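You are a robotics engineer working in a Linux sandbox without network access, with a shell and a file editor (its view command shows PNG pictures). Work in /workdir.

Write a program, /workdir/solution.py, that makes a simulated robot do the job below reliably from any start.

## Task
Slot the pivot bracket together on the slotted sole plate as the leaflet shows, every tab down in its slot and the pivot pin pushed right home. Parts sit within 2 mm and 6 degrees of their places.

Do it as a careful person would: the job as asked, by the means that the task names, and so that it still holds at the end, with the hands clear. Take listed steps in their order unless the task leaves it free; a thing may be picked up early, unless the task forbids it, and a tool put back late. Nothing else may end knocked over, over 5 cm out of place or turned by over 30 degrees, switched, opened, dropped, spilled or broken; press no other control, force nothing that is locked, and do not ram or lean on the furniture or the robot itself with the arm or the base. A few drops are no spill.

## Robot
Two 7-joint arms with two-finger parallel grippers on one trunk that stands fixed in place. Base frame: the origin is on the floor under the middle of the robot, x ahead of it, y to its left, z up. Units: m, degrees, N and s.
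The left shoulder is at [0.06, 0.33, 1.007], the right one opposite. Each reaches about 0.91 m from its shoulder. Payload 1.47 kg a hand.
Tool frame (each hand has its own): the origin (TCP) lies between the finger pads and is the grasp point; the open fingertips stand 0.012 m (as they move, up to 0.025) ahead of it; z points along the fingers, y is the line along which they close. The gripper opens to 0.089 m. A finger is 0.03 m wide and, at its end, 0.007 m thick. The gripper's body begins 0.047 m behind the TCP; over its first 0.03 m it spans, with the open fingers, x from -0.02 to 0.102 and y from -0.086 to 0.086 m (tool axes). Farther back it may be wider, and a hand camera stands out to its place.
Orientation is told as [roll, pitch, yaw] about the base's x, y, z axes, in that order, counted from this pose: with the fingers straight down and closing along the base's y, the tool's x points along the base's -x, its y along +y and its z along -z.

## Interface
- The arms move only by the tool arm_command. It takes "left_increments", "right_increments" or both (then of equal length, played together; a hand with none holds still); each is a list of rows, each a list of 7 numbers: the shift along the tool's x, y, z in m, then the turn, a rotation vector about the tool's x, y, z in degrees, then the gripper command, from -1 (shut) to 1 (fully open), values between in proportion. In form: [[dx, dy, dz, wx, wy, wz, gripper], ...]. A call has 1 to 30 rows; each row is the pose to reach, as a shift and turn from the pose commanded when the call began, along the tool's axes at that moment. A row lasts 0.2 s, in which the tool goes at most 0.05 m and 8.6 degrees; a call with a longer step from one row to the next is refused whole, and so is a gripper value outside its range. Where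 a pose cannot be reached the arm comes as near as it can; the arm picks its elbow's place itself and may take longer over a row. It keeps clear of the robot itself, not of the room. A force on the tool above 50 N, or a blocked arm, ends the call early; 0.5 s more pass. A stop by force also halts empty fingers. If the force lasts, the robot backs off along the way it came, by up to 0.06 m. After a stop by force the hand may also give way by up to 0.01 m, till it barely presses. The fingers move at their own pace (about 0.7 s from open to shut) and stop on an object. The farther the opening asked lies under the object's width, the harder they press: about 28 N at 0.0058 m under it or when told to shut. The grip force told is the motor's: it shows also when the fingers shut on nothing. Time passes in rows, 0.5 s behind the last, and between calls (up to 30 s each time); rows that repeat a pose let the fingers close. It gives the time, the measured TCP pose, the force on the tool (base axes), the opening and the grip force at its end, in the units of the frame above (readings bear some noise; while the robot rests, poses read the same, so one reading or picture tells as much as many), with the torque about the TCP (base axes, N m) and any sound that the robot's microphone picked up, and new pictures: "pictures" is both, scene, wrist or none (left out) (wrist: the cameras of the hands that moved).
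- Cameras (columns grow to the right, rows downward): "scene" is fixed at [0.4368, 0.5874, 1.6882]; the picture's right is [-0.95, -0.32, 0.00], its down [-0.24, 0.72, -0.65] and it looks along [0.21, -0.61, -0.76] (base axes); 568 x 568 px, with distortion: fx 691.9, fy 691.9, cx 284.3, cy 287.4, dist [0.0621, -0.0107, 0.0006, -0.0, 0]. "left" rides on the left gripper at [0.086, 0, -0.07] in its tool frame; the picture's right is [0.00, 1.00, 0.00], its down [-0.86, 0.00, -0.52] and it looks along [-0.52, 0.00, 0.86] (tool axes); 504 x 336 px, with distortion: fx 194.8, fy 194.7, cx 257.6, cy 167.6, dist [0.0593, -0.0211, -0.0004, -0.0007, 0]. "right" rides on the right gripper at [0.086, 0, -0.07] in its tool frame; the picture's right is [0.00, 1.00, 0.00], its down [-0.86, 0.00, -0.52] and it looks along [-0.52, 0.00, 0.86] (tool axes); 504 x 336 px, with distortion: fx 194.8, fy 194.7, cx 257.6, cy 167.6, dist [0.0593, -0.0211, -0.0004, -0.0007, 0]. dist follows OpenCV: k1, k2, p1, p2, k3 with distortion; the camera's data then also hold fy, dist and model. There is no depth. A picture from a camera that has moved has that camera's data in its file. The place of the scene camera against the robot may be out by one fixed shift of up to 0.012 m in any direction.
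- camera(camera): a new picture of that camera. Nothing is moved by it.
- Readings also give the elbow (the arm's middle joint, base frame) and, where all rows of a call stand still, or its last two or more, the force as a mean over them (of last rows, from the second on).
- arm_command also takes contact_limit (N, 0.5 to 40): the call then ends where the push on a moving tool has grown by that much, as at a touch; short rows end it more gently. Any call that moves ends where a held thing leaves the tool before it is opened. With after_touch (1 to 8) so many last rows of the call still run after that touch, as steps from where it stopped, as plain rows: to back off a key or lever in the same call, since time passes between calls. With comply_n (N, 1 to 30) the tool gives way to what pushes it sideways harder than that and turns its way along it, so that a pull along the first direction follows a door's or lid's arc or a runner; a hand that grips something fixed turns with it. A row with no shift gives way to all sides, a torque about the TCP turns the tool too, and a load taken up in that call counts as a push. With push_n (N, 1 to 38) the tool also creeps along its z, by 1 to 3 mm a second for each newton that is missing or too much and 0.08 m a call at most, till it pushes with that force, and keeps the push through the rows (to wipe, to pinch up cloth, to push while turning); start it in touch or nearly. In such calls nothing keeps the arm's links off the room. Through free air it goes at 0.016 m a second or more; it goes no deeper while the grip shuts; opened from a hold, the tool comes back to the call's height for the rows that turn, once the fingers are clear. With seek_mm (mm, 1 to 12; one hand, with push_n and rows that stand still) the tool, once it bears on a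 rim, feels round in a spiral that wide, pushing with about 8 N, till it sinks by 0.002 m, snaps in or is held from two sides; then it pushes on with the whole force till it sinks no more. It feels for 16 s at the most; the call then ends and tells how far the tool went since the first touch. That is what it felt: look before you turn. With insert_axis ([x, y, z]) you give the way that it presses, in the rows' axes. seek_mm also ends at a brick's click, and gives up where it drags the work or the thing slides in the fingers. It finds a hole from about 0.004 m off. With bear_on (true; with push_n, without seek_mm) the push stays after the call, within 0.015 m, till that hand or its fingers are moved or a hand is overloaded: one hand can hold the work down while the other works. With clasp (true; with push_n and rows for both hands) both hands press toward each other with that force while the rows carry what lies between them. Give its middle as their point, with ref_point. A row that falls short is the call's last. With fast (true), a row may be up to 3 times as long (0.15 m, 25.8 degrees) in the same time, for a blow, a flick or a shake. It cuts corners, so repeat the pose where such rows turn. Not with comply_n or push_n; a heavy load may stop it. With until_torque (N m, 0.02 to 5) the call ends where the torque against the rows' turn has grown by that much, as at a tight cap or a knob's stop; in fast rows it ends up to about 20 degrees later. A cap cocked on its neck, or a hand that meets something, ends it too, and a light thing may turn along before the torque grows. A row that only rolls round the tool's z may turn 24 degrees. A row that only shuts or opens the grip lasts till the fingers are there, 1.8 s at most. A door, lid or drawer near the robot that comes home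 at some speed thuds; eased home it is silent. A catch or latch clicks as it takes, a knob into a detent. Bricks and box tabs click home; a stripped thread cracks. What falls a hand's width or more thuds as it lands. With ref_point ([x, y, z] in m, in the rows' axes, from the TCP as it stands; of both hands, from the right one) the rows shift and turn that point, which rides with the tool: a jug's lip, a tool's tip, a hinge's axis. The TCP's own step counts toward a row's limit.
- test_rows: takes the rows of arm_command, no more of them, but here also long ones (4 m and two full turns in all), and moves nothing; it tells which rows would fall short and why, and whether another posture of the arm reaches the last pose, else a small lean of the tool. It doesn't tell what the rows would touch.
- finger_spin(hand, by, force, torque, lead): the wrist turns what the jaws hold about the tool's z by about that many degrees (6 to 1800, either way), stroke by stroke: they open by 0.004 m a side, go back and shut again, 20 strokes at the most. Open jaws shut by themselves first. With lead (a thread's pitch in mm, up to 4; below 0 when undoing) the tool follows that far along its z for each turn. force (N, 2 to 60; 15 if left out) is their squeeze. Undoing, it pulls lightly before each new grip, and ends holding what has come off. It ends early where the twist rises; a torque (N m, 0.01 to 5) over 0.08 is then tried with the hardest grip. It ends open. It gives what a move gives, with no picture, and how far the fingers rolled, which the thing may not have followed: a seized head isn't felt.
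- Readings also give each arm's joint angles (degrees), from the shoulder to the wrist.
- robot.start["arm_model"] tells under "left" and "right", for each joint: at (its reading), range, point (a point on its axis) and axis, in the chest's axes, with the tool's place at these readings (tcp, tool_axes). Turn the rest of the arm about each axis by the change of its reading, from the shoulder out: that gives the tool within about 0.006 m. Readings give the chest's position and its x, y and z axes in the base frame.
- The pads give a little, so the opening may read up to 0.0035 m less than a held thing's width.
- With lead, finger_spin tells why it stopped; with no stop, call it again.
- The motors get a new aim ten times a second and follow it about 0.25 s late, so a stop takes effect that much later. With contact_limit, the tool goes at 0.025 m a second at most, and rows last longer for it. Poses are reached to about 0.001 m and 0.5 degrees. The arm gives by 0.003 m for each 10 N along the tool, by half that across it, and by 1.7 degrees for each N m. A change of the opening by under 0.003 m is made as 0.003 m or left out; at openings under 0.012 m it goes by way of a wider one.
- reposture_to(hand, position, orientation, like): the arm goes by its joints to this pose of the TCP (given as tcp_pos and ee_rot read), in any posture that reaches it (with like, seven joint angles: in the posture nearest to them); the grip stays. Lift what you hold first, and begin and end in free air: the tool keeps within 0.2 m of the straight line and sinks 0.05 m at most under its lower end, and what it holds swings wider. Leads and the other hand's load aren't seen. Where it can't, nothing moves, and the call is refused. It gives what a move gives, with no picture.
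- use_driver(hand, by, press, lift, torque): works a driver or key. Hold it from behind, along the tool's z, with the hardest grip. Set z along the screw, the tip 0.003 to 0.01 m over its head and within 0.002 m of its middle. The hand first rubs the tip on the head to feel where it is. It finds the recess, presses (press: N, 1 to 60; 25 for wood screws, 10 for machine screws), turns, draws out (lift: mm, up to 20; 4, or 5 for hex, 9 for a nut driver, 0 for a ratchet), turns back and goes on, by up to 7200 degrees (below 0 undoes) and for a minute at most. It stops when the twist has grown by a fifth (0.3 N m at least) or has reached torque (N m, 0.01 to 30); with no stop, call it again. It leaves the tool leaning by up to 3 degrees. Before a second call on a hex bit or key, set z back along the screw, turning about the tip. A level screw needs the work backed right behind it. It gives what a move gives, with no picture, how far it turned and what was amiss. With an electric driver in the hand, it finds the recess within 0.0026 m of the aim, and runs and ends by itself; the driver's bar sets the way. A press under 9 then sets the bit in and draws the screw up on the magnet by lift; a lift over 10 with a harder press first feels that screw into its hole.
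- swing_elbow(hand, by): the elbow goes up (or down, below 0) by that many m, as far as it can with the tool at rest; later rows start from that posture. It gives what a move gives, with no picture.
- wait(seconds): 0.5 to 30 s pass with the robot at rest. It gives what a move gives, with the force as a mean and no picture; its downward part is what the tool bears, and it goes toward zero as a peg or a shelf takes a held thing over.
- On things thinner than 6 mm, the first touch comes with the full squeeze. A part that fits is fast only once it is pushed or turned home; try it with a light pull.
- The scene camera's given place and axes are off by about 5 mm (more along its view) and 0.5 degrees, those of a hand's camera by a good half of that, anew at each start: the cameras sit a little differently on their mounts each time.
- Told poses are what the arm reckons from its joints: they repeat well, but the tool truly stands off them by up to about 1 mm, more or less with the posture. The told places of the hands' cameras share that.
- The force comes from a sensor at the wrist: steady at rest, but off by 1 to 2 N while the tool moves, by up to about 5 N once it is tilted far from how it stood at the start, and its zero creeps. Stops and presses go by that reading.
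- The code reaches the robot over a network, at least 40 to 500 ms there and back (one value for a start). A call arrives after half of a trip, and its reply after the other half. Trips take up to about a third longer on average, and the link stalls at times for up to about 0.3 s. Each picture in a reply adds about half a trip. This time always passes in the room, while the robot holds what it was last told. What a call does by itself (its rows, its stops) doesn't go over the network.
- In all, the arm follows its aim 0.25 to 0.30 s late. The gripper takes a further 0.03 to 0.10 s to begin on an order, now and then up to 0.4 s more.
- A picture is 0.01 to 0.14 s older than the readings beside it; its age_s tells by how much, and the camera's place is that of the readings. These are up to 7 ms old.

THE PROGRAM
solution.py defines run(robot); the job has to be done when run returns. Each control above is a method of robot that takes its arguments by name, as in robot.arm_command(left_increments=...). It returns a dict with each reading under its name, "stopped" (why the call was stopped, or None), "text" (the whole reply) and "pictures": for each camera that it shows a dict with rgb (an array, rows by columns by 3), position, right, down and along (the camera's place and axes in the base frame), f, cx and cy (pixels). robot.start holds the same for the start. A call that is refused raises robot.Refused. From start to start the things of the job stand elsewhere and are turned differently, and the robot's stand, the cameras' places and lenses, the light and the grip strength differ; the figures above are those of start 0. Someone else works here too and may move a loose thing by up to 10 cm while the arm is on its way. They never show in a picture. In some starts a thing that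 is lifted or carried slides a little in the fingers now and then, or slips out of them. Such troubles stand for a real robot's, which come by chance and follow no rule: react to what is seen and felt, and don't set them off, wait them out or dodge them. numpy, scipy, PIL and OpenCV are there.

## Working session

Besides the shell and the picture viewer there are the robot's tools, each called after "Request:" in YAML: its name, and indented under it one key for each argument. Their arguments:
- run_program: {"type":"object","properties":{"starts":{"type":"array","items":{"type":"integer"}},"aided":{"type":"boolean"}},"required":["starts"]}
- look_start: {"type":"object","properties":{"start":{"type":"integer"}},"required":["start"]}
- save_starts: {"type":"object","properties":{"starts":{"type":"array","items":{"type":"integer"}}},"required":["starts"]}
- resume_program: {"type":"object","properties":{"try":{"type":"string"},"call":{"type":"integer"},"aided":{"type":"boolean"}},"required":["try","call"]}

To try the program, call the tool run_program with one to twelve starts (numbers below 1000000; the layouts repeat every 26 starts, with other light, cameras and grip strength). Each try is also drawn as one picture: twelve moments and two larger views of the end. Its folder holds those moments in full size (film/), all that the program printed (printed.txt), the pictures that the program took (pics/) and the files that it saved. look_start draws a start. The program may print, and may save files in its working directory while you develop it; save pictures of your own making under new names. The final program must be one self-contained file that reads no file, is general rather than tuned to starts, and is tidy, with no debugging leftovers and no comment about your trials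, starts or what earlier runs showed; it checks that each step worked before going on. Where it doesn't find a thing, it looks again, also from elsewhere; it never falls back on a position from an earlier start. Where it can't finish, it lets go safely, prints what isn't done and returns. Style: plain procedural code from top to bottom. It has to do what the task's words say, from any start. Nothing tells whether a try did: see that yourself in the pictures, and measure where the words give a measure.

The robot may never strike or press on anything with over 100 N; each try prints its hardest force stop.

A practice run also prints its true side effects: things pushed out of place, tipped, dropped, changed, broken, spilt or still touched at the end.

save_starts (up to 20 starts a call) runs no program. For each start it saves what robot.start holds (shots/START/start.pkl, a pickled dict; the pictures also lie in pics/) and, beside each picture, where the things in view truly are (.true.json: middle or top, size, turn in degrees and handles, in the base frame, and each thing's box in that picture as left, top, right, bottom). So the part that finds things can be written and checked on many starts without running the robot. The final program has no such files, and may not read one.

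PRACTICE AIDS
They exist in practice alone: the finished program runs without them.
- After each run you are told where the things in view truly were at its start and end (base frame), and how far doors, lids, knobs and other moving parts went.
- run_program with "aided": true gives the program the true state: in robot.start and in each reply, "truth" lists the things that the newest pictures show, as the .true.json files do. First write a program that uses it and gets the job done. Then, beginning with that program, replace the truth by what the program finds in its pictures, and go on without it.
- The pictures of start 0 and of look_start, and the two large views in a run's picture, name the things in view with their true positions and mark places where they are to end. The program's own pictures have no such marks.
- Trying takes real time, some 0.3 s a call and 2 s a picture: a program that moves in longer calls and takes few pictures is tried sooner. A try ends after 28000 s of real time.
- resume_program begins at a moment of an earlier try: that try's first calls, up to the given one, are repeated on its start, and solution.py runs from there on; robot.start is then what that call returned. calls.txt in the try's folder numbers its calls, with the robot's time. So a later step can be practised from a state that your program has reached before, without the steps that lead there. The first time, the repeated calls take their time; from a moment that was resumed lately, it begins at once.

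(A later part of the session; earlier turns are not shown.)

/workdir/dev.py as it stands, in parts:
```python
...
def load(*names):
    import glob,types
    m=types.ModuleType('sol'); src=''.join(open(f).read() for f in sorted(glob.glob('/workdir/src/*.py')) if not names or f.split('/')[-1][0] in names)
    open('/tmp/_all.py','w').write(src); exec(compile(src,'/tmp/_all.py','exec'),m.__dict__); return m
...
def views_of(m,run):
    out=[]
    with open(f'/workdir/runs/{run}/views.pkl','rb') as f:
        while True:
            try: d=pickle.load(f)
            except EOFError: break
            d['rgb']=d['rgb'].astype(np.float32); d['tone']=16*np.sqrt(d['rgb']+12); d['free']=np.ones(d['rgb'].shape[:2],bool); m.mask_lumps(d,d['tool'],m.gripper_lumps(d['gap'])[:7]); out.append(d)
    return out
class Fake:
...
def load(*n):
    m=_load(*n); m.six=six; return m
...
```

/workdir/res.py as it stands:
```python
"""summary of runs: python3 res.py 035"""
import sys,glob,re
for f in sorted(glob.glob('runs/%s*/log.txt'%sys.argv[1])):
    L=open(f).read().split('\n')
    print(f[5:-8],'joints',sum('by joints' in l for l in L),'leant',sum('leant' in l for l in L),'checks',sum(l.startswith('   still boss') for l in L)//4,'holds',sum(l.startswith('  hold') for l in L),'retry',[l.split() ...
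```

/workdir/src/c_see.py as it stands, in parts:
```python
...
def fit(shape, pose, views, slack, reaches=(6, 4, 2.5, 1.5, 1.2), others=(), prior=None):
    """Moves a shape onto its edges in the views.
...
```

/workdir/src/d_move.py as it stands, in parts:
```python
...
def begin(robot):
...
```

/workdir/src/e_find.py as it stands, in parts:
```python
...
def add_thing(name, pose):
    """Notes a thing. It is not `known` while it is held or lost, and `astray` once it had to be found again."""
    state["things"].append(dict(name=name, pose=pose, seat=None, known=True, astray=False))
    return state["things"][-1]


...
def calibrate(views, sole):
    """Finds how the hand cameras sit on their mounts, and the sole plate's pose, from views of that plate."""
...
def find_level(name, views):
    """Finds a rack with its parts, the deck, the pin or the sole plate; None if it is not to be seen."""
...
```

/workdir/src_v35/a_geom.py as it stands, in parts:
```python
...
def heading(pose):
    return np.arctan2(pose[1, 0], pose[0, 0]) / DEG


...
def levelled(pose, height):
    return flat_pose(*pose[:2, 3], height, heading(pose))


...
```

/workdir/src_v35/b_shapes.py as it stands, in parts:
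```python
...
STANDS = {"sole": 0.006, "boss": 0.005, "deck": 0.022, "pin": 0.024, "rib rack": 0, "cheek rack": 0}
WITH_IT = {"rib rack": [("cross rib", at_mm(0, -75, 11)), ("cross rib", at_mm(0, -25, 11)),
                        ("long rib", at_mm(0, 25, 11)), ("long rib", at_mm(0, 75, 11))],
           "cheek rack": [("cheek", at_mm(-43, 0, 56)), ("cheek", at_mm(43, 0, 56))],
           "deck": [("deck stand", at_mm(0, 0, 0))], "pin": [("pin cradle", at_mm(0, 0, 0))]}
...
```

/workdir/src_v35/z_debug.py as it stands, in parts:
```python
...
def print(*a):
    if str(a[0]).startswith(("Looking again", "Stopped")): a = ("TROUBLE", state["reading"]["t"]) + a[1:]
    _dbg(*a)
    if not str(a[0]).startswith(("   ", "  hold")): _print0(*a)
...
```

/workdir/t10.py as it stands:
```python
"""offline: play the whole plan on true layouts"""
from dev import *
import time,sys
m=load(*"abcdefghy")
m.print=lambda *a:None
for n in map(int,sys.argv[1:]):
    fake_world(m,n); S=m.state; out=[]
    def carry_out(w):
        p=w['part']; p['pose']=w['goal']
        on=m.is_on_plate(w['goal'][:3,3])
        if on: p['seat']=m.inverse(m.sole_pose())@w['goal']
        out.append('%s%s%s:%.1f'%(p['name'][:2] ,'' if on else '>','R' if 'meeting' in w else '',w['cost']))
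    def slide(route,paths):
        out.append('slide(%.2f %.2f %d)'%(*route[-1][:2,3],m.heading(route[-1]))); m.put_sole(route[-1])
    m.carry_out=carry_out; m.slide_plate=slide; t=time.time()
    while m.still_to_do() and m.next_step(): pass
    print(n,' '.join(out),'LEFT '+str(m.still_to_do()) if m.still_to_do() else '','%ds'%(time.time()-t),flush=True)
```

```bash
cd /workdir && cat > t12.py <<'EOF'
"""offline: the survey's finders on logged views"""
from dev import *
import sys,time
m=load(*"abcdefghy")
bf=m.best_fit; last=[]
def best_fit(shape,poses,views,*a,**k):
    F=[m.fit(shape,p,views,a[0] if a else m.LEVEL,(4,2.5,1.5),k.get('others',a[1] if len(a)>1 else ())) for p in poses]
    F.sort(key=lambda f:-f['match']*min(1,f['count']/60)); last[:]=F; return F[0]
m.best_fit=best_fit
for run in sys.argv[1:]:
    V=views_of(m,run)[:16]; n=int(run.split('start')[1]); m.begin(Fake(n)); S=m.state
    t=time.time(); sole=m.calibrate(V,m.find_level('sole',V[:8])); S['bench']=sole[2,3]-.006; m.add_thing('sole',sole); out=[]
    for name in ("rib rack","deck","cheek rack","pin"):
        pose=m.find_level(name,V); f=last[0]
        rival=[g for g in last if np.linalg.norm(g['pose'][:2,3]-f['pose'][:2,3])>.012][:1]
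        out.append('%s %.2f/%d (%s)'%(name[:3],f['match'],f['count'],' '.join('%.2f/%d y%.2f'%(g['match'],g['count'],g['pose'][1,3]) for g in rival)))
        pose=m.levelled(pose,S['bench']+m.STANDS[name]); m.add_thing(name,pose)
        for o,pl in m.WITH_IT[name]: m.add_thing(o,pose@pl)
    print(run,' '.join(out),np.round(pose[:2,3],3),round(m.heading(pose)),'%ds'%(time.time()-t),flush=True)
EOF
R=$(cd runs; ls -d 035_* 033_*); (python3 t12.py $(echo $R | cut -d' ' -f1-7) > /tmp/a.txt &  python3 t12.py $(echo $R | cut -d' ' -f8-) > /tmp/b.txt; wait); cat /tmp/a.txt /tmp/b.txt
```

```text
033_start18 rib 0.80/7744 () dec 0.83/2326 (0.27/2202 y-0.31) che 0.84/1925 (0.40/2237 y-0.27) pin 0.73/905 (0.52/855 y-0.27) [ 0.58 -0.31] -90 15s
033_start19 rib 0.81/7221 (0.44/7963 y0.17) dec 0.81/2395 (0.25/2238 y-0.31) che 0.83/2572 (0.40/2845 y-0.27) pin 0.70/950 (0.53/885 y-0.27) [ 0.58 -0.31] -90 16s
033_start2 rib 0.78/7059 (0.51/7335 y0.25) dec 0.77/2479 (0.30/2324 y-0.25) che 0.81/2020 (0.40/2277 y-0.22) pin 0.64/1027 (0.52/974 y-0.22) [ 0.58 -0.26] -90 15s
033_start21 rib 0.70/6640 () dec 0.66/2549 (0.26/2396 y-0.30) che 0.62/2515 (0.27/2718 y-0.27) pin 0.60/968 (0.51/422 y0.40) [ 0.58 -0.31] -91 15s
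035_start16 rib 0.71/7169 () dec 0.68/2442 (0.26/2321 y-0.31) che 0.63/2230 (0.32/2581 y-0.27) pin 0.59/960 (0.50/422 y0.40) [ 0.58 -0.31] -90 15s
035_start17 rib 0.79/7130 () dec 0.80/2554 (0.24/2797 y-0.26) che 0.79/2616 (0.37/2963 y-0.27) pin 0.71/1021 (0.54/950 y-0.27) [ 0.58 -0.31] -91 15s
035_start20 rib 0.79/7813 () dec 0.81/2401 (0.30/2285 y-0.31) che 0.80/1987 (0.42/2296 y-0.27) pin 0.70/931 (0.52/882 y-0.27) [ 0.58 -0.31] -90 15s
035_start22 rib 0.80/6565 () dec 0.80/2883 (0.26/2674 y-0.31) che 0.83/2527 (0.41/2871 y-0.27) pin 0.67/1070 (0.49/825 y-0.19) [ 0.58 -0.31] -91 15s
035_start23 rib 0.71/6958 () dec 0.72/2601 (0.23/2426 y-0.31) che 0.76/2573 (0.35/2886 y-0.27) pin 0.66/1010 (0.47/418 y0.40) [ 0.58 -0.31] -91 16s
035_start24 rib 0.75/7543 (0.42/8283 y0.17) dec 0.71/2448 (0.21/3068 y-0.23) che 0.74/2363 (0.34/2696 y-0.27) pin 0.63/962 (0.50/765 y-0.17) [ 0.58 -0.31] -91 16s
035_start25 rib 0.83/6905 () dec 0.83/2783 (0.32/2906 y-0.27) che 0.85/2408 (0.42/2745 y-0.27) pin 0.71/1045 (0.54/790 y-0.16) [ 0.58 -0.31] -91 15s
035_start28 rib 0.68/6933 (0.45/7295 y0.24) dec 0.79/2451 (0.28/2237 y-0.27) che 0.76/2129 (0.35/2389 y-0.22) pin 0.66/1032 (0.48/968 y-0.22) [ 0.58 -0.26] -90 15s
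035_start45 rib 0.81/6872 () dec 0.76/2336 (0.25/2212 y-0.31) che 0.82/2420 (0.41/2646 y-0.27) pin 0.73/935 (0.53/875 y-0.27) [ 0.58 -0.31] -90 15s
035_start8 rib 0.63/7618 (0.25/2957 y0.42) dec 0.65/2461 (0.33/1202 y0.41) che 0.67/1935 (0.35/2228 y-0.32) pin 0.61/887 (0.51/844 y-0.37) [ 0.58 -0.36] -91 15s
```

```bash
cd /workdir && (python3 t10.py $(seq 0 12) > /tmp/a.txt &  python3 t10.py $(seq 13 25) > /tmp/b.txt; wait); cat /tmp/a.txt /tmp/b.txt | cut -c1-210
```

```text
0 bo>:0.2 slide(0.67 -0.01 -100) bo:0.5 bo:0.5 bo:0.9 bo:1.2 lo:1.3 lo:3.4 cr:1.1 cr:2.3 de:1.3 ch:3.1 ch:3.2 pi:1.8  14s
1 bo>:0.5 slide(0.63 -0.09 93) bo:0.4 bo:0.5 bo:2.0 bo:2.5 lo:1.2 lo:3.0 cr:0.9 cr:2.7 de:1.4 ch:3.0 ch:3.1 pi:1.9  10s
2 slide(0.64 0.05 -173) bo>:3.6 bo:0.7 bo:1.1 bo:1.4 bo:1.5 lo:1.2 lo:2.1 cr:1.2 cr:1.8 de:1.2 ch:3.4 ch:3.7 pi:1.7  17s
3 bo>:0.1 slide(0.66 -0.02 -91) bo:0.5 bo:0.6 bo:0.9 bo:2.6 lo:1.2 lo:2.5 cr:0.9 cr:2.4 de:1.3 ch:3.1 ch:3.1 pi:1.8  12s
4 bo>:0.2 slide(0.62 -0.09 88) bo:0.6 bo:0.8 bo:0.8 bo:1.0 lo:1.3 lo:3.0 cr:0.9 cr:2.7 de:1.4 ch:3.0 ch:3.1 pi:1.8  17s
5 slide(0.67 0.02 -97) bo:0.5 bo:1.3 bo:1.7 bo:2.5 lo:1.3 lo:2.5 cr:1.0 cr:1.9 de:1.4 ch:3.2 ch:3.4 pi:1.7  8s
6 bo>:0.0 slide(0.66 -0.03 -92) bo:0.5 bo:0.7 bo:1.0 bo:1.0 lo:1.3 lo:2.7 cr:0.9 cr:2.7 de:1.3 ch:3.1 ch:3.1 pi:1.8  15s
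7 slide(0.65 0.03 -91) bo:0.6 bo:0.9 bo:1.2 bo:2.3 lo:1.3 lo:2.3 cr:0.9 cr:1.7 de:1.3 ch:3.1 ch:3.4 pi:1.7  12s
8 slide(0.69 -0.10 159) bo:0.5 bo:1.6 bo:2.0 bo:3.2 lo:1.8 lo:2.8 cr:2.2 cr:3.0 de:1.2 ch:2.9 ch:3.2 pi:1.8  10s
9 slide(0.64 -0.03 -93) bo:0.5 bo:0.8 bo:1.0 bo:1.0 lo:1.2 lo:2.6 cr:0.9 cr:2.0 de:1.3 ch:3.1 ch:3.1 pi:1.8  13s
10 slide(0.67 -0.14 -51) bo:0.8 bo:1.1 bo:1.4 bo:7.1 lo:1.8 lo:3.5 cr:1.5 cr:3.2 de:1.3 ch:2.9 ch:3.3 pi:2.1  6s
11 slide(0.65 -0.03 -93) bo:0.7 bo:1.0 bo:1.2 bo:1.4 lo:1.2 lo:2.6 cr:0.9 cr:2.3 de:1.3 ch:3.1 ch:3.1 pi:1.8  11s
12 slide(0.63 -0.03 -107) bo:0.6 bo:0.8 bo:0.8 bo:4.8 lo:1.4 lo:2.7 cr:0.9 cr:1.6 de:1.2 ch:3.2 ch:3.2 pi:1.7  11s
13 bo>:0.5 slide(0.64 -0.02 -106) bo:0.6 bo:0.7 bo:0.8 bo:1.6 lo:1.3 lo:2.7 cr:0.9 cr:1.6 de:1.3 ch:3.2 ch:3.2 pi:1.7  12s
14 bo>:0.2 slide(0.66 -0.06 -170) bo:0.6 bo:0.8 bo:1.6 bo:1.6 lo:1.1 lo:2.9 cr:1.1 cr:4.4 de:1.3 ch:3.2 ch:3.6 pi:1.8  11s
15 slide(0.63 -0.04 -106) bo:0.5 bo:0.7 bo:1.3 bo:2.2 lo:1.4 lo:2.7 cr:0.9 cr:1.6 de:1.2 ch:3.1 ch:3.1 pi:1.7  11s
16 bo>:0.1 slide(0.65 -0.02 -96) bo:0.5 bo:0.5 bo:1.0 bo:1.9 lo:1.2 lo:2.6 cr:0.9 cr:2.1 de:1.3 ch:3.1 ch:3.1 pi:1.8  15s
17 bo>:0.2 slide(0.63 -0.03 -92) bo:0.5 bo:0.7 bo:1.0 bo:6.9 lo:1.3 lo:2.6 cr:0.9 cr:2.0 de:1.3 ch:3.1 ch:3.1 pi:1.7  10s
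18 bo>:0.3 slide(0.64 -0.02 -91) bo:0.5 bo:0.6 bo:2.0 bo:4.2 lo:1.2 lo:2.5 cr:0.9 cr:1.9 de:1.3 ch:3.1 ch:3.1 pi:1.8  8s
19 bo>:0.3 slide(0.64 -0.01 99) bo>:1.4 bo:0.5 bo:0.7 bo:0.7 bo:1.9 lo:1.2 lo:2.5 cr:0.9 cr:2.3 de:1.4 ch:3.2 ch:3.2 pi:1.9  19s
20 bo>:0.3 bo>:0.2 slide(0.64 -0.03 -84) bo:0.4 bo:0.5 bo:0.9 bo:2.9 lo:1.2 lo:2.5 cr:0.9 cr:2.4 de:1.4 ch:3.1 ch:3.1 pi:1.8  11s
21 slide(0.63 -0.03 10) bo:0.9 bo:0.9 bo:2.8 bo:3.3 lo:1.3 lo:2.5 cr:1.2 cr:2.8 de:1.2 ch:3.2 ch:3.3 pi:1.6  7s
22 bo>:0.3 bo>:0.3 slide(0.64 -0.05 -101) bo:0.6 bo:0.8 bo:0.9 bo:3.7 lo:1.4 lo:2.9 cr:1.0 cr:2.3 de:1.2 ch:3.1 ch:3.1 pi:1.6  14s
23 bo>:0.2 bo>:0.3 slide(0.64 -0.00 171) bo:0.7 bo:0.8 bo:1.2 bo:3.5 lo:1.1 lo:2.3 cr:1.1 cr:3.7 de:1.3 ch:3.2 ch:3.3 pi:1.8  10s
24 bo>:0.4 slide(0.63 -0.01 3) bo:0.5 bo:0.6 bo:1.1 bo:1.4 lo:1.1 lo:2.4 cr:1.1 cr:2.4 de:1.3 ch:3.2 ch:3.4 pi:1.7  13s
25 bo>:0.4 slide(0.65 -0.04 -102) bo:0.8 bo:0.8 bo:1.2 bo:5.5 lo:1.3 lo:3.1 cr:1.0 cr:2.3 de:1.2 ch:3.1 ch:3.1 pi:1.7  11s
```

Request:
run_program:
  starts: [104,105,107,108,109,110,111,113,114,115]
  aided: true

```text
start 104: the program ran to its end; ended at 989 s after 635 calls; force stops 0; side effects: none; picture: runs/036_start104/film.png
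truly, at the start (base frame, m): slotted sole plate middle [0.733, -0.075, 0.743], turned -100.0 degrees; long rib middle [0.71, 0.195, 0.771], turned -90.0 degrees; sloped cross rib middle [0.61, 0.195, 0.769], turned -90.0 degrees; round-topped cheek plate middle [0.765, -0.247, 0.799], turned -90.0 degrees; long rib middle [0.76, 0.195, 0.771], turned -90.0 degrees; sloped cross rib middle [0.66, 0.195, 0.769], turned -90.0 degrees; round-topped cheek plate middle [0.765, -0.333, 0.799], turned -90.0 degrees; narrow deck plate middle [0.67, -0.29, 0.765], turned -90.0 degrees; threaded weld boss middle [0.586, 0.064, 0.75], turned 154.0 degrees; threaded weld boss middle [0.612, -0.049, 0.75], turned 84.0 degrees; threaded weld boss middle [0.555, -0.119, 0.75], turned -117.0 degrees; threaded weld boss middle [0.557, -0.165, 0.75], turned 4.0 degrees; pivot pin middle [0.584, -0.29, 0.764], turned 0.0 degrees; blue stop pin middle [0.587, 0.404, 0.768], turned -90.0 degrees
truly, at the end (base frame, m): slotted sole plate middle [0.676, -0.018, 0.743], turned -100.0 degrees; long rib middle [0.699, -0.021, 0.766], turned -100.0 degrees; sloped cross rib middle [0.666, -0.076, 0.763], turned -10.0 degrees; round-topped cheek plate middle [0.68, 0.003, 0.795], turned 170.0 degrees; long rib middle [0.654, -0.013, 0.766], turned -100.0 degrees; sloped cross rib middle [0.687, 0.042, 0.763], turned -10.0 degrees; round-topped cheek plate middle [0.673, -0.036, 0.795], turned -10.0 degrees; narrow deck plate middle [0.677, -0.017, 0.789], turned -100.0 degrees; threaded weld boss middle [0.744, 0.064, 0.751], turned 171.0 degrees; threaded weld boss middle [0.642, 0.082, 0.751], turned -56.0 degrees; threaded weld boss middle [0.609, -0.099, 0.751], turned -130.0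 degrees; threaded weld boss middle [0.711, -0.118, 0.751], turned 7.0 degrees; pivot pin middle [0.677, -0.017, 0.821], turned -10.0 degrees; blue stop pin middle [0.587, 0.404, 0.768], turned -90.0 degrees; blue stop pin middle [0.587, 0.46, 0.768], turned -90.0 degrees; blue stop pin middle [0.643, 0.404, 0.768], turned -90.0 degrees
TROUBLE 94.9 the boss is not where it was
  boss seen [0.626 0.01  0.748] 39 0.78 488
The bracket is together.

start 105: the program ran to its end; ended at 754 s after 504 calls; force stops 0; side effects: none; picture: runs/036_start105/film.png
truly, at the start (base frame, m): slotted sole plate middle [0.687, -0.093, 0.743], turned 93.0 degrees; long rib middle [0.71, 0.145, 0.771], turned -90.0 degrees; sloped cross rib middle [0.61, 0.145, 0.769], turned -90.0 degrees; round-topped cheek plate middle [0.765, -0.297, 0.799], turned -90.0 degrees; long rib middle [0.76, 0.145, 0.771], turned -90.0 degrees; sloped cross rib middle [0.66, 0.145, 0.769], turned -90.0 degrees; round-topped cheek plate middle [0.765, -0.383, 0.799], turned -90.0 degrees; narrow deck plate middle [0.67, -0.34, 0.765], turned -90.0 degrees; threaded weld boss middle [0.797, 0.06, 0.75], turned 103.0 degrees; threaded weld boss middle [0.58, -0.076, 0.75], turned 3.0 degrees; threaded weld boss middle [0.544, 0.038, 0.75], turned 19.0 degrees; threaded weld boss middle [0.832, -0.441, 0.75], turned 148.0 degrees; pivot pin middle [0.584, -0.34, 0.764], turned 0.0 degrees
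truly, at the end (base frame, m): slotted sole plate middle [0.63, -0.093, 0.743], turned 94.0 degrees; long rib middle [0.608, -0.094, 0.766], turned -86.0 degrees; sloped cross rib middle [0.634, -0.153, 0.763], turned -176.0 degrees; round-topped cheek plate middle [0.629, -0.072, 0.795], turned -176.0 degrees; long rib middle [0.653, -0.091, 0.766], turned -86.0 degrees; sloped cross rib middle [0.626, -0.033, 0.763], turned 4.0 degrees; round-topped cheek plate middle [0.632, -0.112, 0.795], turned 4.0 degrees; narrow deck plate middle [0.63, -0.093, 0.789], turned 94.0 degrees; threaded weld boss middle [0.676, 0.002, 0.751], turned 47.0 degrees; threaded weld boss middle [0.585, -0.189, 0.751], turned 4.0 degrees; threaded weld boss middle [0.572, -0.005, 0.751], turned 4.0 degrees; threaded weld boss middle [0.688, -0.182, 0.751], turned -163.0 degrees; pivot pin middle [0.631, -0.093, 0.821], turned 4.0 degrees; blue stop pin middle [0.587, 0.354, 0.768], turned -90.0 degrees; blue stop pin middle [0.643, 0.354, 0.768], turned -90.0 degrees; blue stop pin middle [0.643, 0.41, 0.768], turned -90.0 degrees
The bracket is together.

start 107: the program ran to its end; ended at 915 s after 557 calls; force stops 0; side effects: none; picture: runs/036_start107/film.png
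truly, at the start (base frame, m): slotted sole plate middle [0.717, -0.051, 0.743], turned -91.0 degrees; long rib middle [0.71, 0.195, 0.771], turned -90.0 degrees; sloped cross rib middle [0.61, 0.195, 0.769], turned -90.0 degrees; round-topped cheek plate middle [0.765, -0.247, 0.799], turned -90.0 degrees; long rib middle [0.76, 0.195, 0.771], turned -90.0 degrees; sloped cross rib middle [0.66, 0.195, 0.769], turned -90.0 degrees; round-topped cheek plate middle [0.765, -0.333, 0.799], turned -90.0 degrees; narrow deck plate middle [0.67, -0.29, 0.765], turned -90.0 degrees; threaded weld boss middle [0.571, -0.2, 0.75], turned 84.0 degrees; threaded weld boss middle [0.821, 0.052, 0.75], turned -135.0 degrees; threaded weld boss middle [0.569, 0.056, 0.75], turned 58.0 degrees; threaded weld boss middle [0.576, -0.032, 0.75], turned 118.0 degrees; pivot pin middle [0.584, -0.29, 0.764], turned 0.0 degrees
truly, at the end (base frame, m): slotted sole plate middle [0.641, -0.023, 0.743], turned -90.0 degrees; long rib middle [0.618, -0.023, 0.766], turned -91.0 degrees; sloped cross rib middle [0.64, -0.083, 0.763], turned 0.0 degrees; round-topped cheek plate middle [0.641, -0.002, 0.795], turned 180.0 degrees; long rib middle [0.663, -0.023, 0.766], turned -91.0 degrees; sloped cross rib middle [0.641, 0.037, 0.763], turned 0.0 degrees; round-topped cheek plate middle [0.641, -0.042, 0.795], turned 0.0 degrees; narrow deck plate middle [0.641, -0.022, 0.789], turned -90.0 degrees; threaded weld boss middle [0.692, -0.116, 0.751], turned 87.0 degrees; threaded weld boss middle [0.694, 0.069, 0.751], turned -90.0 degrees; threaded weld boss middle [0.59, 0.07, 0.751], turned 150.0 degrees; pivot pin middle [0.641, -0.022, 0.821], turned 0.0 degrees; blue stop pin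 middle [0.587, 0.404, 0.768], turned -90.0 degrees; blue stop pin middle [0.643, 0.404, 0.768], turned -90.0 degrees; short frame tube middle [0.76, 0.401, 0.752], turned 0.0 degrees; short frame tube middle [0.76, 0.463, 0.752], turned 0.0 degrees
TROUBLE 233.2 the boss is not where it was
  boss seen [0.537 0.141 0.745] 2 0.81 461
The bracket is together.

start 108: the program ran to its end; ended at 870 s after 545 calls; force stops 0; side effects: none; picture: runs/036_start108/film.png
truly, at the start (base frame, m): slotted sole plate middle [0.7, -0.12, 0.743], turned 68.0 degrees; long rib middle [0.71, 0.145, 0.771], turned -90.0 degrees; sloped cross rib middle [0.61, 0.145, 0.769], turned -90.0 degrees; round-topped cheek plate middle [0.765, -0.297, 0.799], turned -90.0 degrees; long rib middle [0.76, 0.145, 0.771], turned -90.0 degrees; sloped cross rib middle [0.66, 0.145, 0.769], turned -90.0 degrees; round-topped cheek plate middle [0.765, -0.383, 0.799], turned -90.0 degrees; narrow deck plate middle [0.67, -0.34, 0.765], turned -90.0 degrees; threaded weld boss middle [0.544, -0.235, 0.75], turned -105.0 degrees; threaded weld boss middle [0.55, 0.108, 0.75], turned -34.0 degrees; threaded weld boss middle [0.558, -0.013, 0.75], turned -173.0 degrees; threaded weld boss middle [0.632, 0.04, 0.75], turned -119.0 degrees; pivot pin middle [0.584, -0.34, 0.764], turned 0.0 degrees; blue stop pin middle [0.587, 0.466, 0.768], turned -90.0 degrees; orange star knob middle [0.57, 0.535, 0.754], turned 0.0 degrees; blue stop pin middle [0.587, 0.41, 0.768], turned -90.0 degrees
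truly, at the end (base frame, m): slotted sole plate middle [0.624, -0.092, 0.743], turned 88.0 degrees; long rib middle [0.601, -0.091, 0.766], turned -92.0 degrees; sloped cross rib middle [0.622, -0.152, 0.764], turned 178.0 degrees; round-topped cheek plate middle [0.624, -0.071, 0.795], turned 178.0 degrees; long rib middle [0.646, -0.093, 0.766], turned -92.0 degrees; sloped cross rib middle [0.626, -0.032, 0.764], turned -2.0 degrees; round-topped cheek plate middle [0.623, -0.111, 0.795], turned -2.0 degrees; narrow deck plate middle [0.624, -0.091, 0.789], turned 88.0 degrees; threaded weld boss middle [0.673, -0.186, 0.751], turned -108.0 degrees; threaded weld boss middle [0.575, 0.002, 0.751], turned -34.0 degrees; threaded weld boss middle [0.568, -0.183, 0.751], turned -157.0 degrees; threaded weld boss middle [0.679, -0.003, 0.751], turned 179.0 degrees; pivot pin middle [0.624, -0.091, 0.821], turned -2.0 degrees; blue stop pin middle [0.587, 0.354, 0.768], turned -90.0 degrees; blue stop pin middle [0.587, 0.41, 0.768], turned -90.0 degrees; blue stop pin middle [0.643, 0.354, 0.768], turned -90.0 degrees
The bracket is together.

start 109: the program ran to its end; ended at 1770 s after 1136 calls; force stops 0; side effects: ram boss on the floor; picture: runs/036_start109/film.png
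truly, at the start (base frame, m): slotted sole plate middle [0.687, 0.018, 0.743], turned -97.0 degrees; long rib middle [0.71, 0.245, 0.771], turned -90.0 degrees; sloped cross rib middle [0.61, 0.245, 0.769], turned -90.0 degrees; round-topped cheek plate middle [0.765, -0.197, 0.799], turned -90.0 degrees; long rib middle [0.76, 0.245, 0.771], turned -90.0 degrees; sloped cross rib middle [0.66, 0.245, 0.769], turned -90.0 degrees; round-topped cheek plate middle [0.765, -0.283, 0.799], turned -90.0 degrees; narrow deck plate middle [0.67, -0.24, 0.765], turned -90.0 degrees; threaded weld boss middle [0.813, 0.133, 0.75], turned -102.0 degrees; threaded weld boss middle [0.562, -0.132, 0.75], turned -5.0 degrees; threaded weld boss middle [0.558, -0.083, 0.75], turned -180.0 degrees; threaded weld boss middle [0.823, -0.079, 0.75], turned -161.0 degrees; pivot pin middle [0.584, -0.24, 0.764], turned 0.0 degrees
truly, at the end (base frame, m): slotted sole plate middle [0.672, 0.018, 0.743], turned -97.0 degrees; long rib middle [0.654, 0.02, 0.766], turned -97.0 degrees; sloped cross rib middle [0.61, 0.245, 0.769], turned -90.0 degrees; round-topped cheek plate middle [0.765, -0.197, 0.799], turned -90.0 degrees; long rib middle [0.694, 0.015, 0.766], turned -97.0 degrees; sloped cross rib middle [0.66, 0.243, 0.769], turned -90.0 degrees; round-topped cheek plate middle [0.765, -0.283, 0.799], turned -90.0 degrees; narrow deck plate middle [0.67, -0.24, 0.765], turned -90.0 degrees; threaded weld boss middle [0.726, 0.071, 0.757], turned 83.0 degrees; threaded weld boss middle [0.841, -0.002, 0.75], turned -21.0 degrees; threaded weld boss middle [0.928, 0.275, 0.752], turned -126.0 degrees; pivot pin middle [0.584, -0.24, 0.764], turned 0.0 degrees; blue stop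 pin middle [0.643, 0.454, 0.768], turned -90.0 degrees; short frame tube middle [0.76, 0.451, 0.752], turned 0.0 degrees
TROUBLE 1160.7 a move was cut short (out of reach)
  part seen cross rib [0.66 0.24] 6 5145 [0.75, 0.75, 0.75, 0.75, 0.75, 0.75, 0.75, 0.75] (913, array([0.66 , 0.243, 0.769]), 1)
  boss seen [ 0.841 -0.001  0.756] 177 0.76 446
  boss seen [0.731 0.071 0.757] 90 0.67 425
  boss seen [0.924 0.271 0.751] 54 0.55 532
  boss seen [0.725 0.071 0.753] 168 0.7 67
Not seated: boss, boss, boss, boss, long rib, cross rib, cross rib, deck, cheek, cheek, pin

start 110: the program ran to its end; ended at 1833 s after 1150 calls; force stops 0; side effects: none; picture: runs/036_start110/film.png
truly, at the start (base frame, m): slotted sole plate middle [0.676, -0.064, 0.743], turned -92.0 degrees; long rib middle [0.71, 0.195, 0.771], turned -90.0 degrees; sloped cross rib middle [0.61, 0.195, 0.769], turned -90.0 degrees; round-topped cheek plate middle [0.765, -0.247, 0.799], turned -90.0 degrees; long rib middle [0.76, 0.195, 0.771], turned -90.0 degrees; sloped cross rib middle [0.66, 0.195, 0.769], turned -90.0 degrees; round-topped cheek plate middle [0.765, -0.333, 0.799], turned -90.0 degrees; narrow deck plate middle [0.67, -0.29, 0.765], turned -90.0 degrees; threaded weld boss middle [0.543, 0.166, 0.75], turned -3.0 degrees; threaded weld boss middle [0.566, -0.144, 0.75], turned -179.0 degrees; threaded weld boss middle [0.545, -0.038, 0.75], turned 2.0 degrees; threaded weld boss middle [0.563, 0.036, 0.75], turned 74.0 degrees; pivot pin middle [0.584, -0.29, 0.764], turned 0.0 degrees
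truly, at the end (base frame, m): slotted sole plate middle [0.659, -0.037, 0.743], turned -93.0 degrees; sloped cross rib middle [0.656, -0.097, 0.763], turned -2.0 degrees; round-topped cheek plate middle [0.765, -0.247, 0.799], turned -90.0 degrees; round-topped cheek plate middle [0.765, -0.333, 0.799], turned -90.0 degrees; narrow deck plate middle [0.67, -0.29, 0.765], turned -90.0 degrees; threaded weld boss middle [0.611, 0.057, 0.751], turned -21.0 degrees; pivot pin middle [0.584, -0.29, 0.764], turned 0.0 degrees; blue stop pin middle [0.587, 0.404, 0.768], turned -90.0 degrees; blue stop pin middle [0.643, 0.404, 0.768], turned -90.0 degrees; short frame tube middle [0.76, 0.401, 0.752], turned 0.0 degrees
TROUBLE 199.5 a part slipped out of the fingers
  boss seen [ 0.565 -0.072  0.752] 90 0.71 497
TROUBLE 620.5 a part slipped out of the fingers
TROUBLE 621.3 a move was cut short (stopped in row 2 (right hand): the held thing left the tool)
  boss seen [ 0.556 -0.073  0.751] 90 0.77 479
TROUBLE 893.3 a part slipped out of the fingers
TROUBLE 894.1 a move was cut short (stopped in row 2 (right hand): the held thing left the tool)
  boss seen [ 0.561 -0.076  0.751] 89 0.8 503
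TROUBLE 1344.5 it found no way there; nothing moved
TROUBLE 1346.2 it found no way there; nothing moved
TROUBLE 1347.9 it found no way there; nothing moved
  part seen cross rib [0.61 0.2 ] 6 4115 [0.86, 0.86, 0.86, 0.86, 0.86, 0.86, 0.86, 0.86] (917, array([0.61 , 0.195, 0.769]), 0)
TROUBLE 1510.4 it found no way there; nothing moved
  part seen cross rib [0.61 0.2 ] 6 4034 [0.84, 0.84, 0.84, 0.84, 0.84, 0.84, 0.84, 0.84] (925, array([0.61 , 0.195, 0.769]), 0)
TROUBLE 1660.5 it found no way there; nothing moved
  part seen cross rib [0.61 0.19] 6 3881 [0.85, 0.85, 0.85, 0.85, 0.85, 0.85, 0.85, 0.85] (917, array([0.61 , 0.194, 0.769]), 0)
TROUBLE 1822.2 it found no way there; nothing moved
Not seated: cross rib, deck, cheek, cheek, pin

start 111: the program ran to its end; ended at 710 s after 492 calls; force stops 0; side effects: none; picture: runs/036_start111/film.png
truly, at the start (base frame, m): slotted sole plate middle [0.692, 0.03, 0.743], turned -91.0 degrees; long rib middle [0.71, 0.245, 0.771], turned -90.0 degrees; sloped cross rib middle [0.61, 0.245, 0.769], turned -90.0 degrees; round-topped cheek plate middle [0.765, -0.197, 0.799], turned -90.0 degrees; long rib middle [0.76, 0.245, 0.771], turned -90.0 degrees; sloped cross rib middle [0.66, 0.245, 0.769], turned -90.0 degrees; round-topped cheek plate middle [0.765, -0.283, 0.799], turned -90.0 degrees; narrow deck plate middle [0.67, -0.24, 0.765], turned -90.0 degrees; threaded weld boss middle [0.545, -0.092, 0.75], turned -90.0 degrees; threaded weld boss middle [0.549, 0.087, 0.75], turned -31.0 degrees; threaded weld boss middle [0.816, -0.068, 0.75], turned 63.0 degrees; threaded weld boss middle [0.56, -0.148, 0.75], turned 148.0 degrees; pivot pin middle [0.584, -0.24, 0.764], turned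 0.0 degrees; orange star knob middle [0.57, 0.635, 0.754], turned 0.0 degrees; blue stop pin middle [0.587, 0.566, 0.768], turned -90.0 degrees; blue stop pin middle [0.587, 0.51, 0.768], turned -90.0 degrees
truly, at the end (base frame, m): slotted sole plate middle [0.655, 0.03, 0.743], turned -91.0 degrees; long rib middle [0.633, 0.031, 0.766], turned -91.0 degrees; sloped cross rib middle [0.655, -0.03, 0.763], turned -1.0 degrees; round-topped cheek plate middle [0.656, 0.051, 0.795], turned 179.0 degrees; long rib middle [0.678, 0.03, 0.766], turned -91.0 degrees; sloped cross rib middle [0.656, 0.091, 0.763], turned -1.0 degrees; round-topped cheek plate middle [0.655, 0.011, 0.795], turned 179.0 degrees; narrow deck plate middle [0.656, 0.031, 0.789], turned -91.0 degrees; threaded weld boss middle [0.604, 0.122, 0.751], turned -75.0 degrees; threaded weld boss middle [0.708, 0.122, 0.751], turned -17.0 degrees; threaded weld boss middle [0.706, -0.063, 0.751], turned 106.0 degrees; pivot pin middle [0.656, 0.031, 0.821], turned -1.0 degrees; short frame tube middle [0.76, 0.451, 0.752], turned 0.0 degrees
The bracket is together.

start 113: the program ran to its end; ended at 1067 s after 593 calls; force stops 0; side effects: none; picture: runs/036_start113/film.png
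truly, at the start (base frame, m): slotted sole plate middle [0.697, -0.056, 0.743], turned -113.0 degrees; long rib middle [0.71, 0.195, 0.771], turned -90.0 degrees; sloped cross rib middle [0.61, 0.195, 0.769], turned -90.0 degrees; round-topped cheek plate middle [0.765, -0.247, 0.799], turned -90.0 degrees; long rib middle [0.76, 0.195, 0.771], turned -90.0 degrees; sloped cross rib middle [0.66, 0.195, 0.769], turned -90.0 degrees; round-topped cheek plate middle [0.765, -0.333, 0.799], turned -90.0 degrees; narrow deck plate middle [0.67, -0.29, 0.765], turned -90.0 degrees; threaded weld boss middle [0.555, -0.166, 0.75], turned -13.0 degrees; threaded weld boss middle [0.543, 0.284, 0.75], turned -133.0 degrees; threaded weld boss middle [0.516, -0.116, 0.75], turned 25.0 degrees; threaded weld boss middle [0.535, -0.004, 0.75], turned 132.0 degrees; pivot pin middle [0.584, -0.29, 0.764], turned 0.0 degrees; blue stop pin middle [0.587, 0.404, 0.768], turned -90.0 degrees; blue stop pin middle [0.643, 0.404, 0.768], turned -90.0 degrees; blue stop pin middle [0.587, 0.46, 0.768], turned -90.0 degrees
truly, at the end (base frame, m): slotted sole plate middle [0.64, -0.028, 0.743], turned -94.0 degrees; long rib middle [0.618, -0.026, 0.766], turned -94.0 degrees; sloped cross rib middle [0.636, -0.088, 0.763], turned -4.0 degrees; round-topped cheek plate middle [0.642, -0.007, 0.795], turned 176.0 degrees; long rib middle [0.663, -0.029, 0.766], turned -94.0 degrees; sloped cross rib middle [0.645, 0.032, 0.764], turned -4.0 degrees; round-topped cheek plate middle [0.639, -0.047, 0.795], turned -4.0 degrees; narrow deck plate middle [0.64, -0.027, 0.789], turned -94.0 degrees; threaded weld boss middle [0.685, -0.123, 0.751], turned -124.0 degrees; threaded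 weld boss middle [0.595, 0.068, 0.751], turned 147.0 degrees; threaded weld boss middle [0.582, -0.117, 0.751], turned 30.0 degrees; threaded weld boss middle [0.699, 0.06, 0.751], turned 143.0 degrees; pivot pin middle [0.641, -0.028, 0.821], turned -4.0 degrees; blue stop pin middle [0.587, 0.404, 0.768], turned -90.0 degrees; blue stop pin middle [0.587, 0.46, 0.768], turned -90.0 degrees; blue stop pin middle [0.643, 0.404, 0.768], turned -90.0 degrees
TROUBLE 189.9 a part slipped out of the fingers
TROUBLE 190.8 a move was cut short (stopped in row 1 (right hand): the held thing left the tool)
  boss seen [ 0.582 -0.116  0.745] 1 0.89 395
TROUBLE 302.2 a part slipped out of the fingers
  boss seen [ 0.685 -0.162  0.751] 90 0.64 450
The bracket is together.

start 114: the program ran to its end; ended at 674 s after 488 calls; force stops 0; side effects: none; picture: runs/036_start114/film.png
truly, at the start (base frame, m): slotted sole plate middle [0.714, -0.141, 0.743], turned -71.0 degrees; long rib middle [0.71, 0.095, 0.771], turned -90.0 degrees; sloped cross rib middle [0.61, 0.095, 0.769], turned -90.0 degrees; round-topped cheek plate middle [0.765, -0.347, 0.799], turned -90.0 degrees; long rib middle [0.76, 0.095, 0.771], turned -90.0 degrees; sloped cross rib middle [0.66, 0.095, 0.769], turned -90.0 degrees; round-topped cheek plate middle [0.765, -0.433, 0.799], turned -90.0 degrees; narrow deck plate middle [0.67, -0.39, 0.765], turned -90.0 degrees; threaded weld boss middle [0.877, 0.073, 0.75], turned 32.0 degrees; threaded weld boss middle [0.555, -0.21, 0.75], turned 69.0 degrees; threaded weld boss middle [0.557, 0.155, 0.75], turned -48.0 degrees; threaded weld boss middle [0.572, -0.272, 0.75], turned -100.0 degrees; pivot pin middle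 [0.584, -0.39, 0.764], turned 0.0 degrees; orange star knob middle [0.57, 0.485, 0.754], turned 0.0 degrees; blue stop pin middle [0.587, 0.416, 0.768], turned -90.0 degrees; blue stop pin middle [0.587, 0.36, 0.768], turned -90.0 degrees
truly, at the end (base frame, m): slotted sole plate middle [0.678, -0.143, 0.743], turned -51.0 degrees; long rib middle [0.661, -0.157, 0.766], turned -51.0 degrees; sloped cross rib middle [0.716, -0.189, 0.764], turned -141.0 degrees; round-topped cheek plate middle [0.666, -0.128, 0.795], turned 39.0 degrees; long rib middle [0.696, -0.129, 0.766], turned -51.0 degrees; sloped cross rib middle [0.64, -0.096, 0.764], turned -141.0 degrees; round-topped cheek plate middle [0.692, -0.159, 0.795], turned 39.0 degrees; narrow deck plate middle [0.679, -0.143, 0.789], turned -51.0 degrees; threaded weld boss middle [0.579, -0.104, 0.751], turned -49.0 degrees; threaded weld boss middle [0.776, -0.182, 0.751], turned 18.0 degrees; threaded weld boss middle [0.66, -0.038, 0.751], turned -70.0 degrees; threaded weld boss middle [0.695, -0.247, 0.751], turned -94.0 degrees; pivot pin middle [0.679, -0.143, 0.821], turned -141.0 degrees; blue stop pin middle [0.643, 0.304, 0.768], turned -90.0 degrees; short frame tube middle [0.76, 0.363, 0.752], turned 0.0 degrees; short frame tube middle [0.76, 0.301, 0.752], turned 0.0 degrees
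The bracket is together.

start 115: the program ran to its end; ended at 887 s after 571 calls; force stops 0; side effects: none; picture: runs/036_start115/film.png
truly, at the start (base frame, m): slotted sole plate middle [0.728, -0.058, 0.743], turned -73.0 degrees; long rib middle [0.71, 0.195, 0.771], turned -90.0 degrees; sloped cross rib middle [0.61, 0.195, 0.769], turned -90.0 degrees; round-topped cheek plate middle [0.765, -0.247, 0.799], turned -90.0 degrees; long rib middle [0.76, 0.195, 0.771], turned -90.0 degrees; sloped cross rib middle [0.66, 0.195, 0.769], turned -90.0 degrees; round-topped cheek plate middle [0.765, -0.333, 0.799], turned -90.0 degrees; narrow deck plate middle [0.67, -0.29, 0.765], turned -90.0 degrees; threaded weld boss middle [0.725, 0.305, 0.75], turned -107.0 degrees; threaded weld boss middle [0.554, -0.093, 0.75], turned -62.0 degrees; threaded weld boss middle [0.564, -0.205, 0.75], turned 36.0 degrees; threaded weld boss middle [0.596, -0.411, 0.75], turned 116.0 degrees; pivot pin middle [0.584, -0.29, 0.764], turned 0.0 degrees
truly, at the end (base frame, m): slotted sole plate middle [0.671, -0.017, 0.743], turned -80.0 degrees; long rib middle [0.649, -0.021, 0.766], turned -79.0 degrees; sloped cross rib middle [0.66, 0.042, 0.763], turned 11.0 degrees; round-topped cheek plate middle [0.667, 0.003, 0.795], turned -170.0 degrees; long rib middle [0.693, -0.013, 0.766], turned -80.0 degrees; sloped cross rib middle [0.682, -0.076, 0.763], turned 11.0 degrees; round-topped cheek plate middle [0.674, -0.036, 0.795], turned 11.0 degrees; narrow deck plate middle [0.671, -0.017, 0.789], turned -79.0 degrees; threaded weld boss middle [0.706, 0.082, 0.751], turned 159.0 degrees; threaded weld boss middle [0.603, 0.063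, 0.751], turned -52.0 degrees; threaded weld boss middle [0.738, -0.099, 0.751], turned 93.0 degrees; threaded weld boss middle [0.636, -0.118, 0.751], turned -160.0 degrees; pivot pin middle [0.671, -0.017, 0.821], turned 10.0 degrees; blue stop pin middle [0.587, 0.404, 0.768], turned -90.0 degrees; blue stop pin middle [0.587, 0.46, 0.768], turned -90.0 degrees; blue stop pin middle [0.643, 0.404, 0.768], turned -90.0 degrees
TROUBLE 711.7 the pin is not where it was
  part seen pin [ 0.59 -0.3 ] 6 2927 [0.6, 0.6, 0.6, 0.6, 0.6, 0.6, 0.6, 0.6] (774, array([ 0.584, -0.298,  0.764]), 51)
The bracket is together.
```

```bash
cd /workdir && python3 res.py 036 | cut -c1-220; grep -n "TROUBLE" runs/036_start109/log.txt; grep -v "^      " runs/036_start109/log.txt | cut -c1-200 | sed -n 1,200p | awk '/== long rib/{f=1} f' | head -70
```

```text
036_start104 joints 11 leant 0 checks 4 holds 0 retry [] maxstuck 3 heard []
036_start105 joints 2 leant 0 checks 1 holds 0 retry [] maxstuck 3 heard []
036_start107 joints 2 leant 0 checks 1 holds 1 retry [] maxstuck 5 heard []
036_start108 joints 4 leant 0 checks 3 holds 1 retry [] maxstuck 5 heard []
036_start109 joints 9 leant 0 checks 1 holds 5 retry [] maxstuck 61 heard ['thud', 'thud, thud']
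036_start110 joints 11 leant 0 checks 3 holds 3 retry [] maxstuck 21 heard []
036_start111 joints 2 leant 0 checks 2 holds 0 retry [] maxstuck 3 heard []
036_start113 joints 5 leant 0 checks 1 holds 0 retry [] maxstuck 3 heard []
036_start114 joints 2 leant 0 checks 2 holds 0 retry [] maxstuck 3 heard []
036_start115 joints 3 leant 0 checks 4 holds 1 retry [] maxstuck 3 heard []
891:TROUBLE 1160.7 a move was cut short (out of reach)
   == long rib left [0.71  0.245 0.751] lean 0 w 0.005 cost 1.3 to [0.65  0.021 0.746]
   part fit long rib 0.74 300 [-0.57  0.34  0.16  0.   -0.   -0.06]
   carry heights [7, 1] goal -11 via [0.674 0.111]
   held fit long rib 0.79 148 [ 0.14  0.07  0.32  0.2  -0.23 -0.09]
   sole fit 0.71 398 [-0.75 -0.14  0.63  0.01 -0.05  0.11]
   in long rib left 0 [-0.19 -0.96 -0.4   0.    0.   -0.02]
   seat fit long rib 0.8 296 [-0.34 -0.37  0.43  0.56  0.13 -0.13] [None, None, np.float64(0.97), np.float64(0.75)]
   == long rib left [0.76  0.245 0.751] lean 15 w 0.005 cost 2.7 to [0.694 0.015 0.746]
   part fit long rib 0.79 300 [-1.31  0.78 -0.    0.   -0.   -0.12]
   carry heights [7, 7] goal -11 via [0.686 0.171]
   held fit long rib 0.72 162 [ 0.68  0.15  0.43  0.04 -0.25 -0.15]
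   sole fit 0.74 608 [ 0.17  0.4  -0.01 -0.14  0.05  0.11]
   in long rib left 0 [-0.31  0.67 -0.09 -0.1  -0.1  -0.15]
   seat fit long rib 0.79 262 [ 0.19 -0.03 -0.63  0.22 -0.3  -0.09] [None, None, np.float64(1.0), np.float64(0.72)]
   == cross rib left [0.66  0.245 0.751] lean 0 w 0.005 cost 1.0 to [0.679 0.078 0.746]
   part fit cross rib 0.88 178 [ 0.04  1.08  0.01  0.    0.   -0.1 ]
   carry heights [6, 30] goal 24 via [0.701 0.105]
   held fit cross rib 0.82 87 [-0.95 -0.26 -3.31  0.19  0.98 -0.27]
   sole fit 0.6 917 [-0.34 -0.19  0.14 -0.04 -0.   -0.62]
   sole fit 0.58 968 [ 0.73  0.23  0.64  0.04 -0.09  0.04]
  hold cross rib 1 0.57 243 [ -3.85   0.47 -13.18   0.06   3.06  -0.41]
   sole fit 0.48 1116 [ 0.71  0.6   0.18  0.03 -0.03  0.16]
  hold cross rib 1 0.76 266 [  5.96   0.51  -2.56   0.22 -12.07  -0.56]
   held fit cross rib 0.93 92 [ 0.07  0.26  2.98  0.12  2.03 -0.45]
   sole fit 0.54 940 [ 0.07 -0.38  0.1   0.11  0.1   0.08]
   sole fit 0.53 923 [ 0.93  0.39  0.88  0.04 -0.06  0.03]
  hold cross rib 1 0.71 273 [ 0.17 -0.12  0.07  0.07 -0.1  -0.11]
   sole fit 0.49 1061 [ 1.11  0.6   0.43  0.15 -0.01  0.22]
  hold cross rib 1 0.77 260 [ 5.28  0.25 -0.22  0.23 -8.1  -0.02]
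   held fit cross rib 0.84 93 [ 0.58 -0.04  0.66  0.04 -0.36  0.04]
   sole fit 0.52 973 [0.12 0.16 0.08 0.07 0.02 0.17]
TROUBLE 1160.7 a move was cut short (out of reach)
   sole fit 0.46 1298 [ 1.2  -0.58 -0.01  0.09  0.04 -0.62]
  hold cross rib 1 0.76 261 [-1.8  -0.08  1.35  0.08 -0.12  0.2 ]
   carry heights [-17, -47] goal -61 via [0.683 0.14 ]
  part seen cross rib [0.66 0.24] 6 5145 [0.75, 0.75, 0.75, 0.75, 0.75, 0.75, 0.75, 0.75] (913, array([0.66 , 0.243, 0.769]), 1)
   by joints right 1323.5 [  9.  28.   7.  90.  38.  56. -35.] [-0.001 -0.002  0.002] [-0.16  0.48  0.24 -0.11 -0.18  0.17] None
   still boss 0.18 349 [ 0.15  0.4  -0.31  0.01  0.08  0.  ]
   still boss 0.18 417 [-1.04  0.31 -0.27 -0.1  -0.55  0.  ]
   still boss 0.23 385 [ 0.4   0.01 -0.95  0.6  -0.13  0.  ]
   still boss 0.2 335 [-0.9   1.16 -0.76 -0.35 -0.13 -0.  ]
   still long rib 0.27 1725 [-0.24  0.18  1.2  -1.28 -0.34  0.14]
   still long rib 0.64 1638 [-0.25  0.58 -0.05 -0.31  0.04  0.05]
  boss seen [ 0.841 -0.001  0.756] 177 0.76 446
  boss seen [0.731 0.071 0.757] 90 0.67 425
   by joints right 1525.8 [ -2.  29.   6.  89.  38.  58. -37.] [-0.002 -0.001  0.002] [-0.32  0.12  0.03  0.05 -0.04  0.22] None
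   by joints left 1557.6 [ 22.  42.  -6.  74. -55.  42.  50.] [-0.001  0.001  0.002] [-0.22 -0.37 -0.12 -0.03 -0.16 -0.04] None
   by joints left 1564.8 [-14.  42.   7.  74.  54.  42. -50.] [-0.001  0.002  0.002] [-0.53 -0.25  0.54  0.11 -0.03 -0.14] None
   by joints left 1574.2 [ 23.  42.  -8.  76. -53.  41. 110.] [-0.003 -0.003  0.002] [ 0.23  0.09  0.12  0.16  0.01 -0.05] None
  boss seen [0.924 0.271 0.751] 54 0.55 532
   by joints left 1589.3 [  32.   20.    2.  100.   -1.   40. -121.] [ 0.002  0.003 -0.   ] [ 0.66 -0.25 -0.48  0.2   0.16  0.  ] None
   by joints right 1616.6 [  5.  32.   5.  79.  27.  79. -24.] [-0.001 -0.001  0.001] [-0.05 -0.1  -0.31 -0.1   0.03  0.05] None
  boss seen [0.725 0.071 0.753] 168 0.7 67
Not seated: boss, boss, boss, boss, long rib, cross rib, cross rib, deck, cheek, cheek, pin
```

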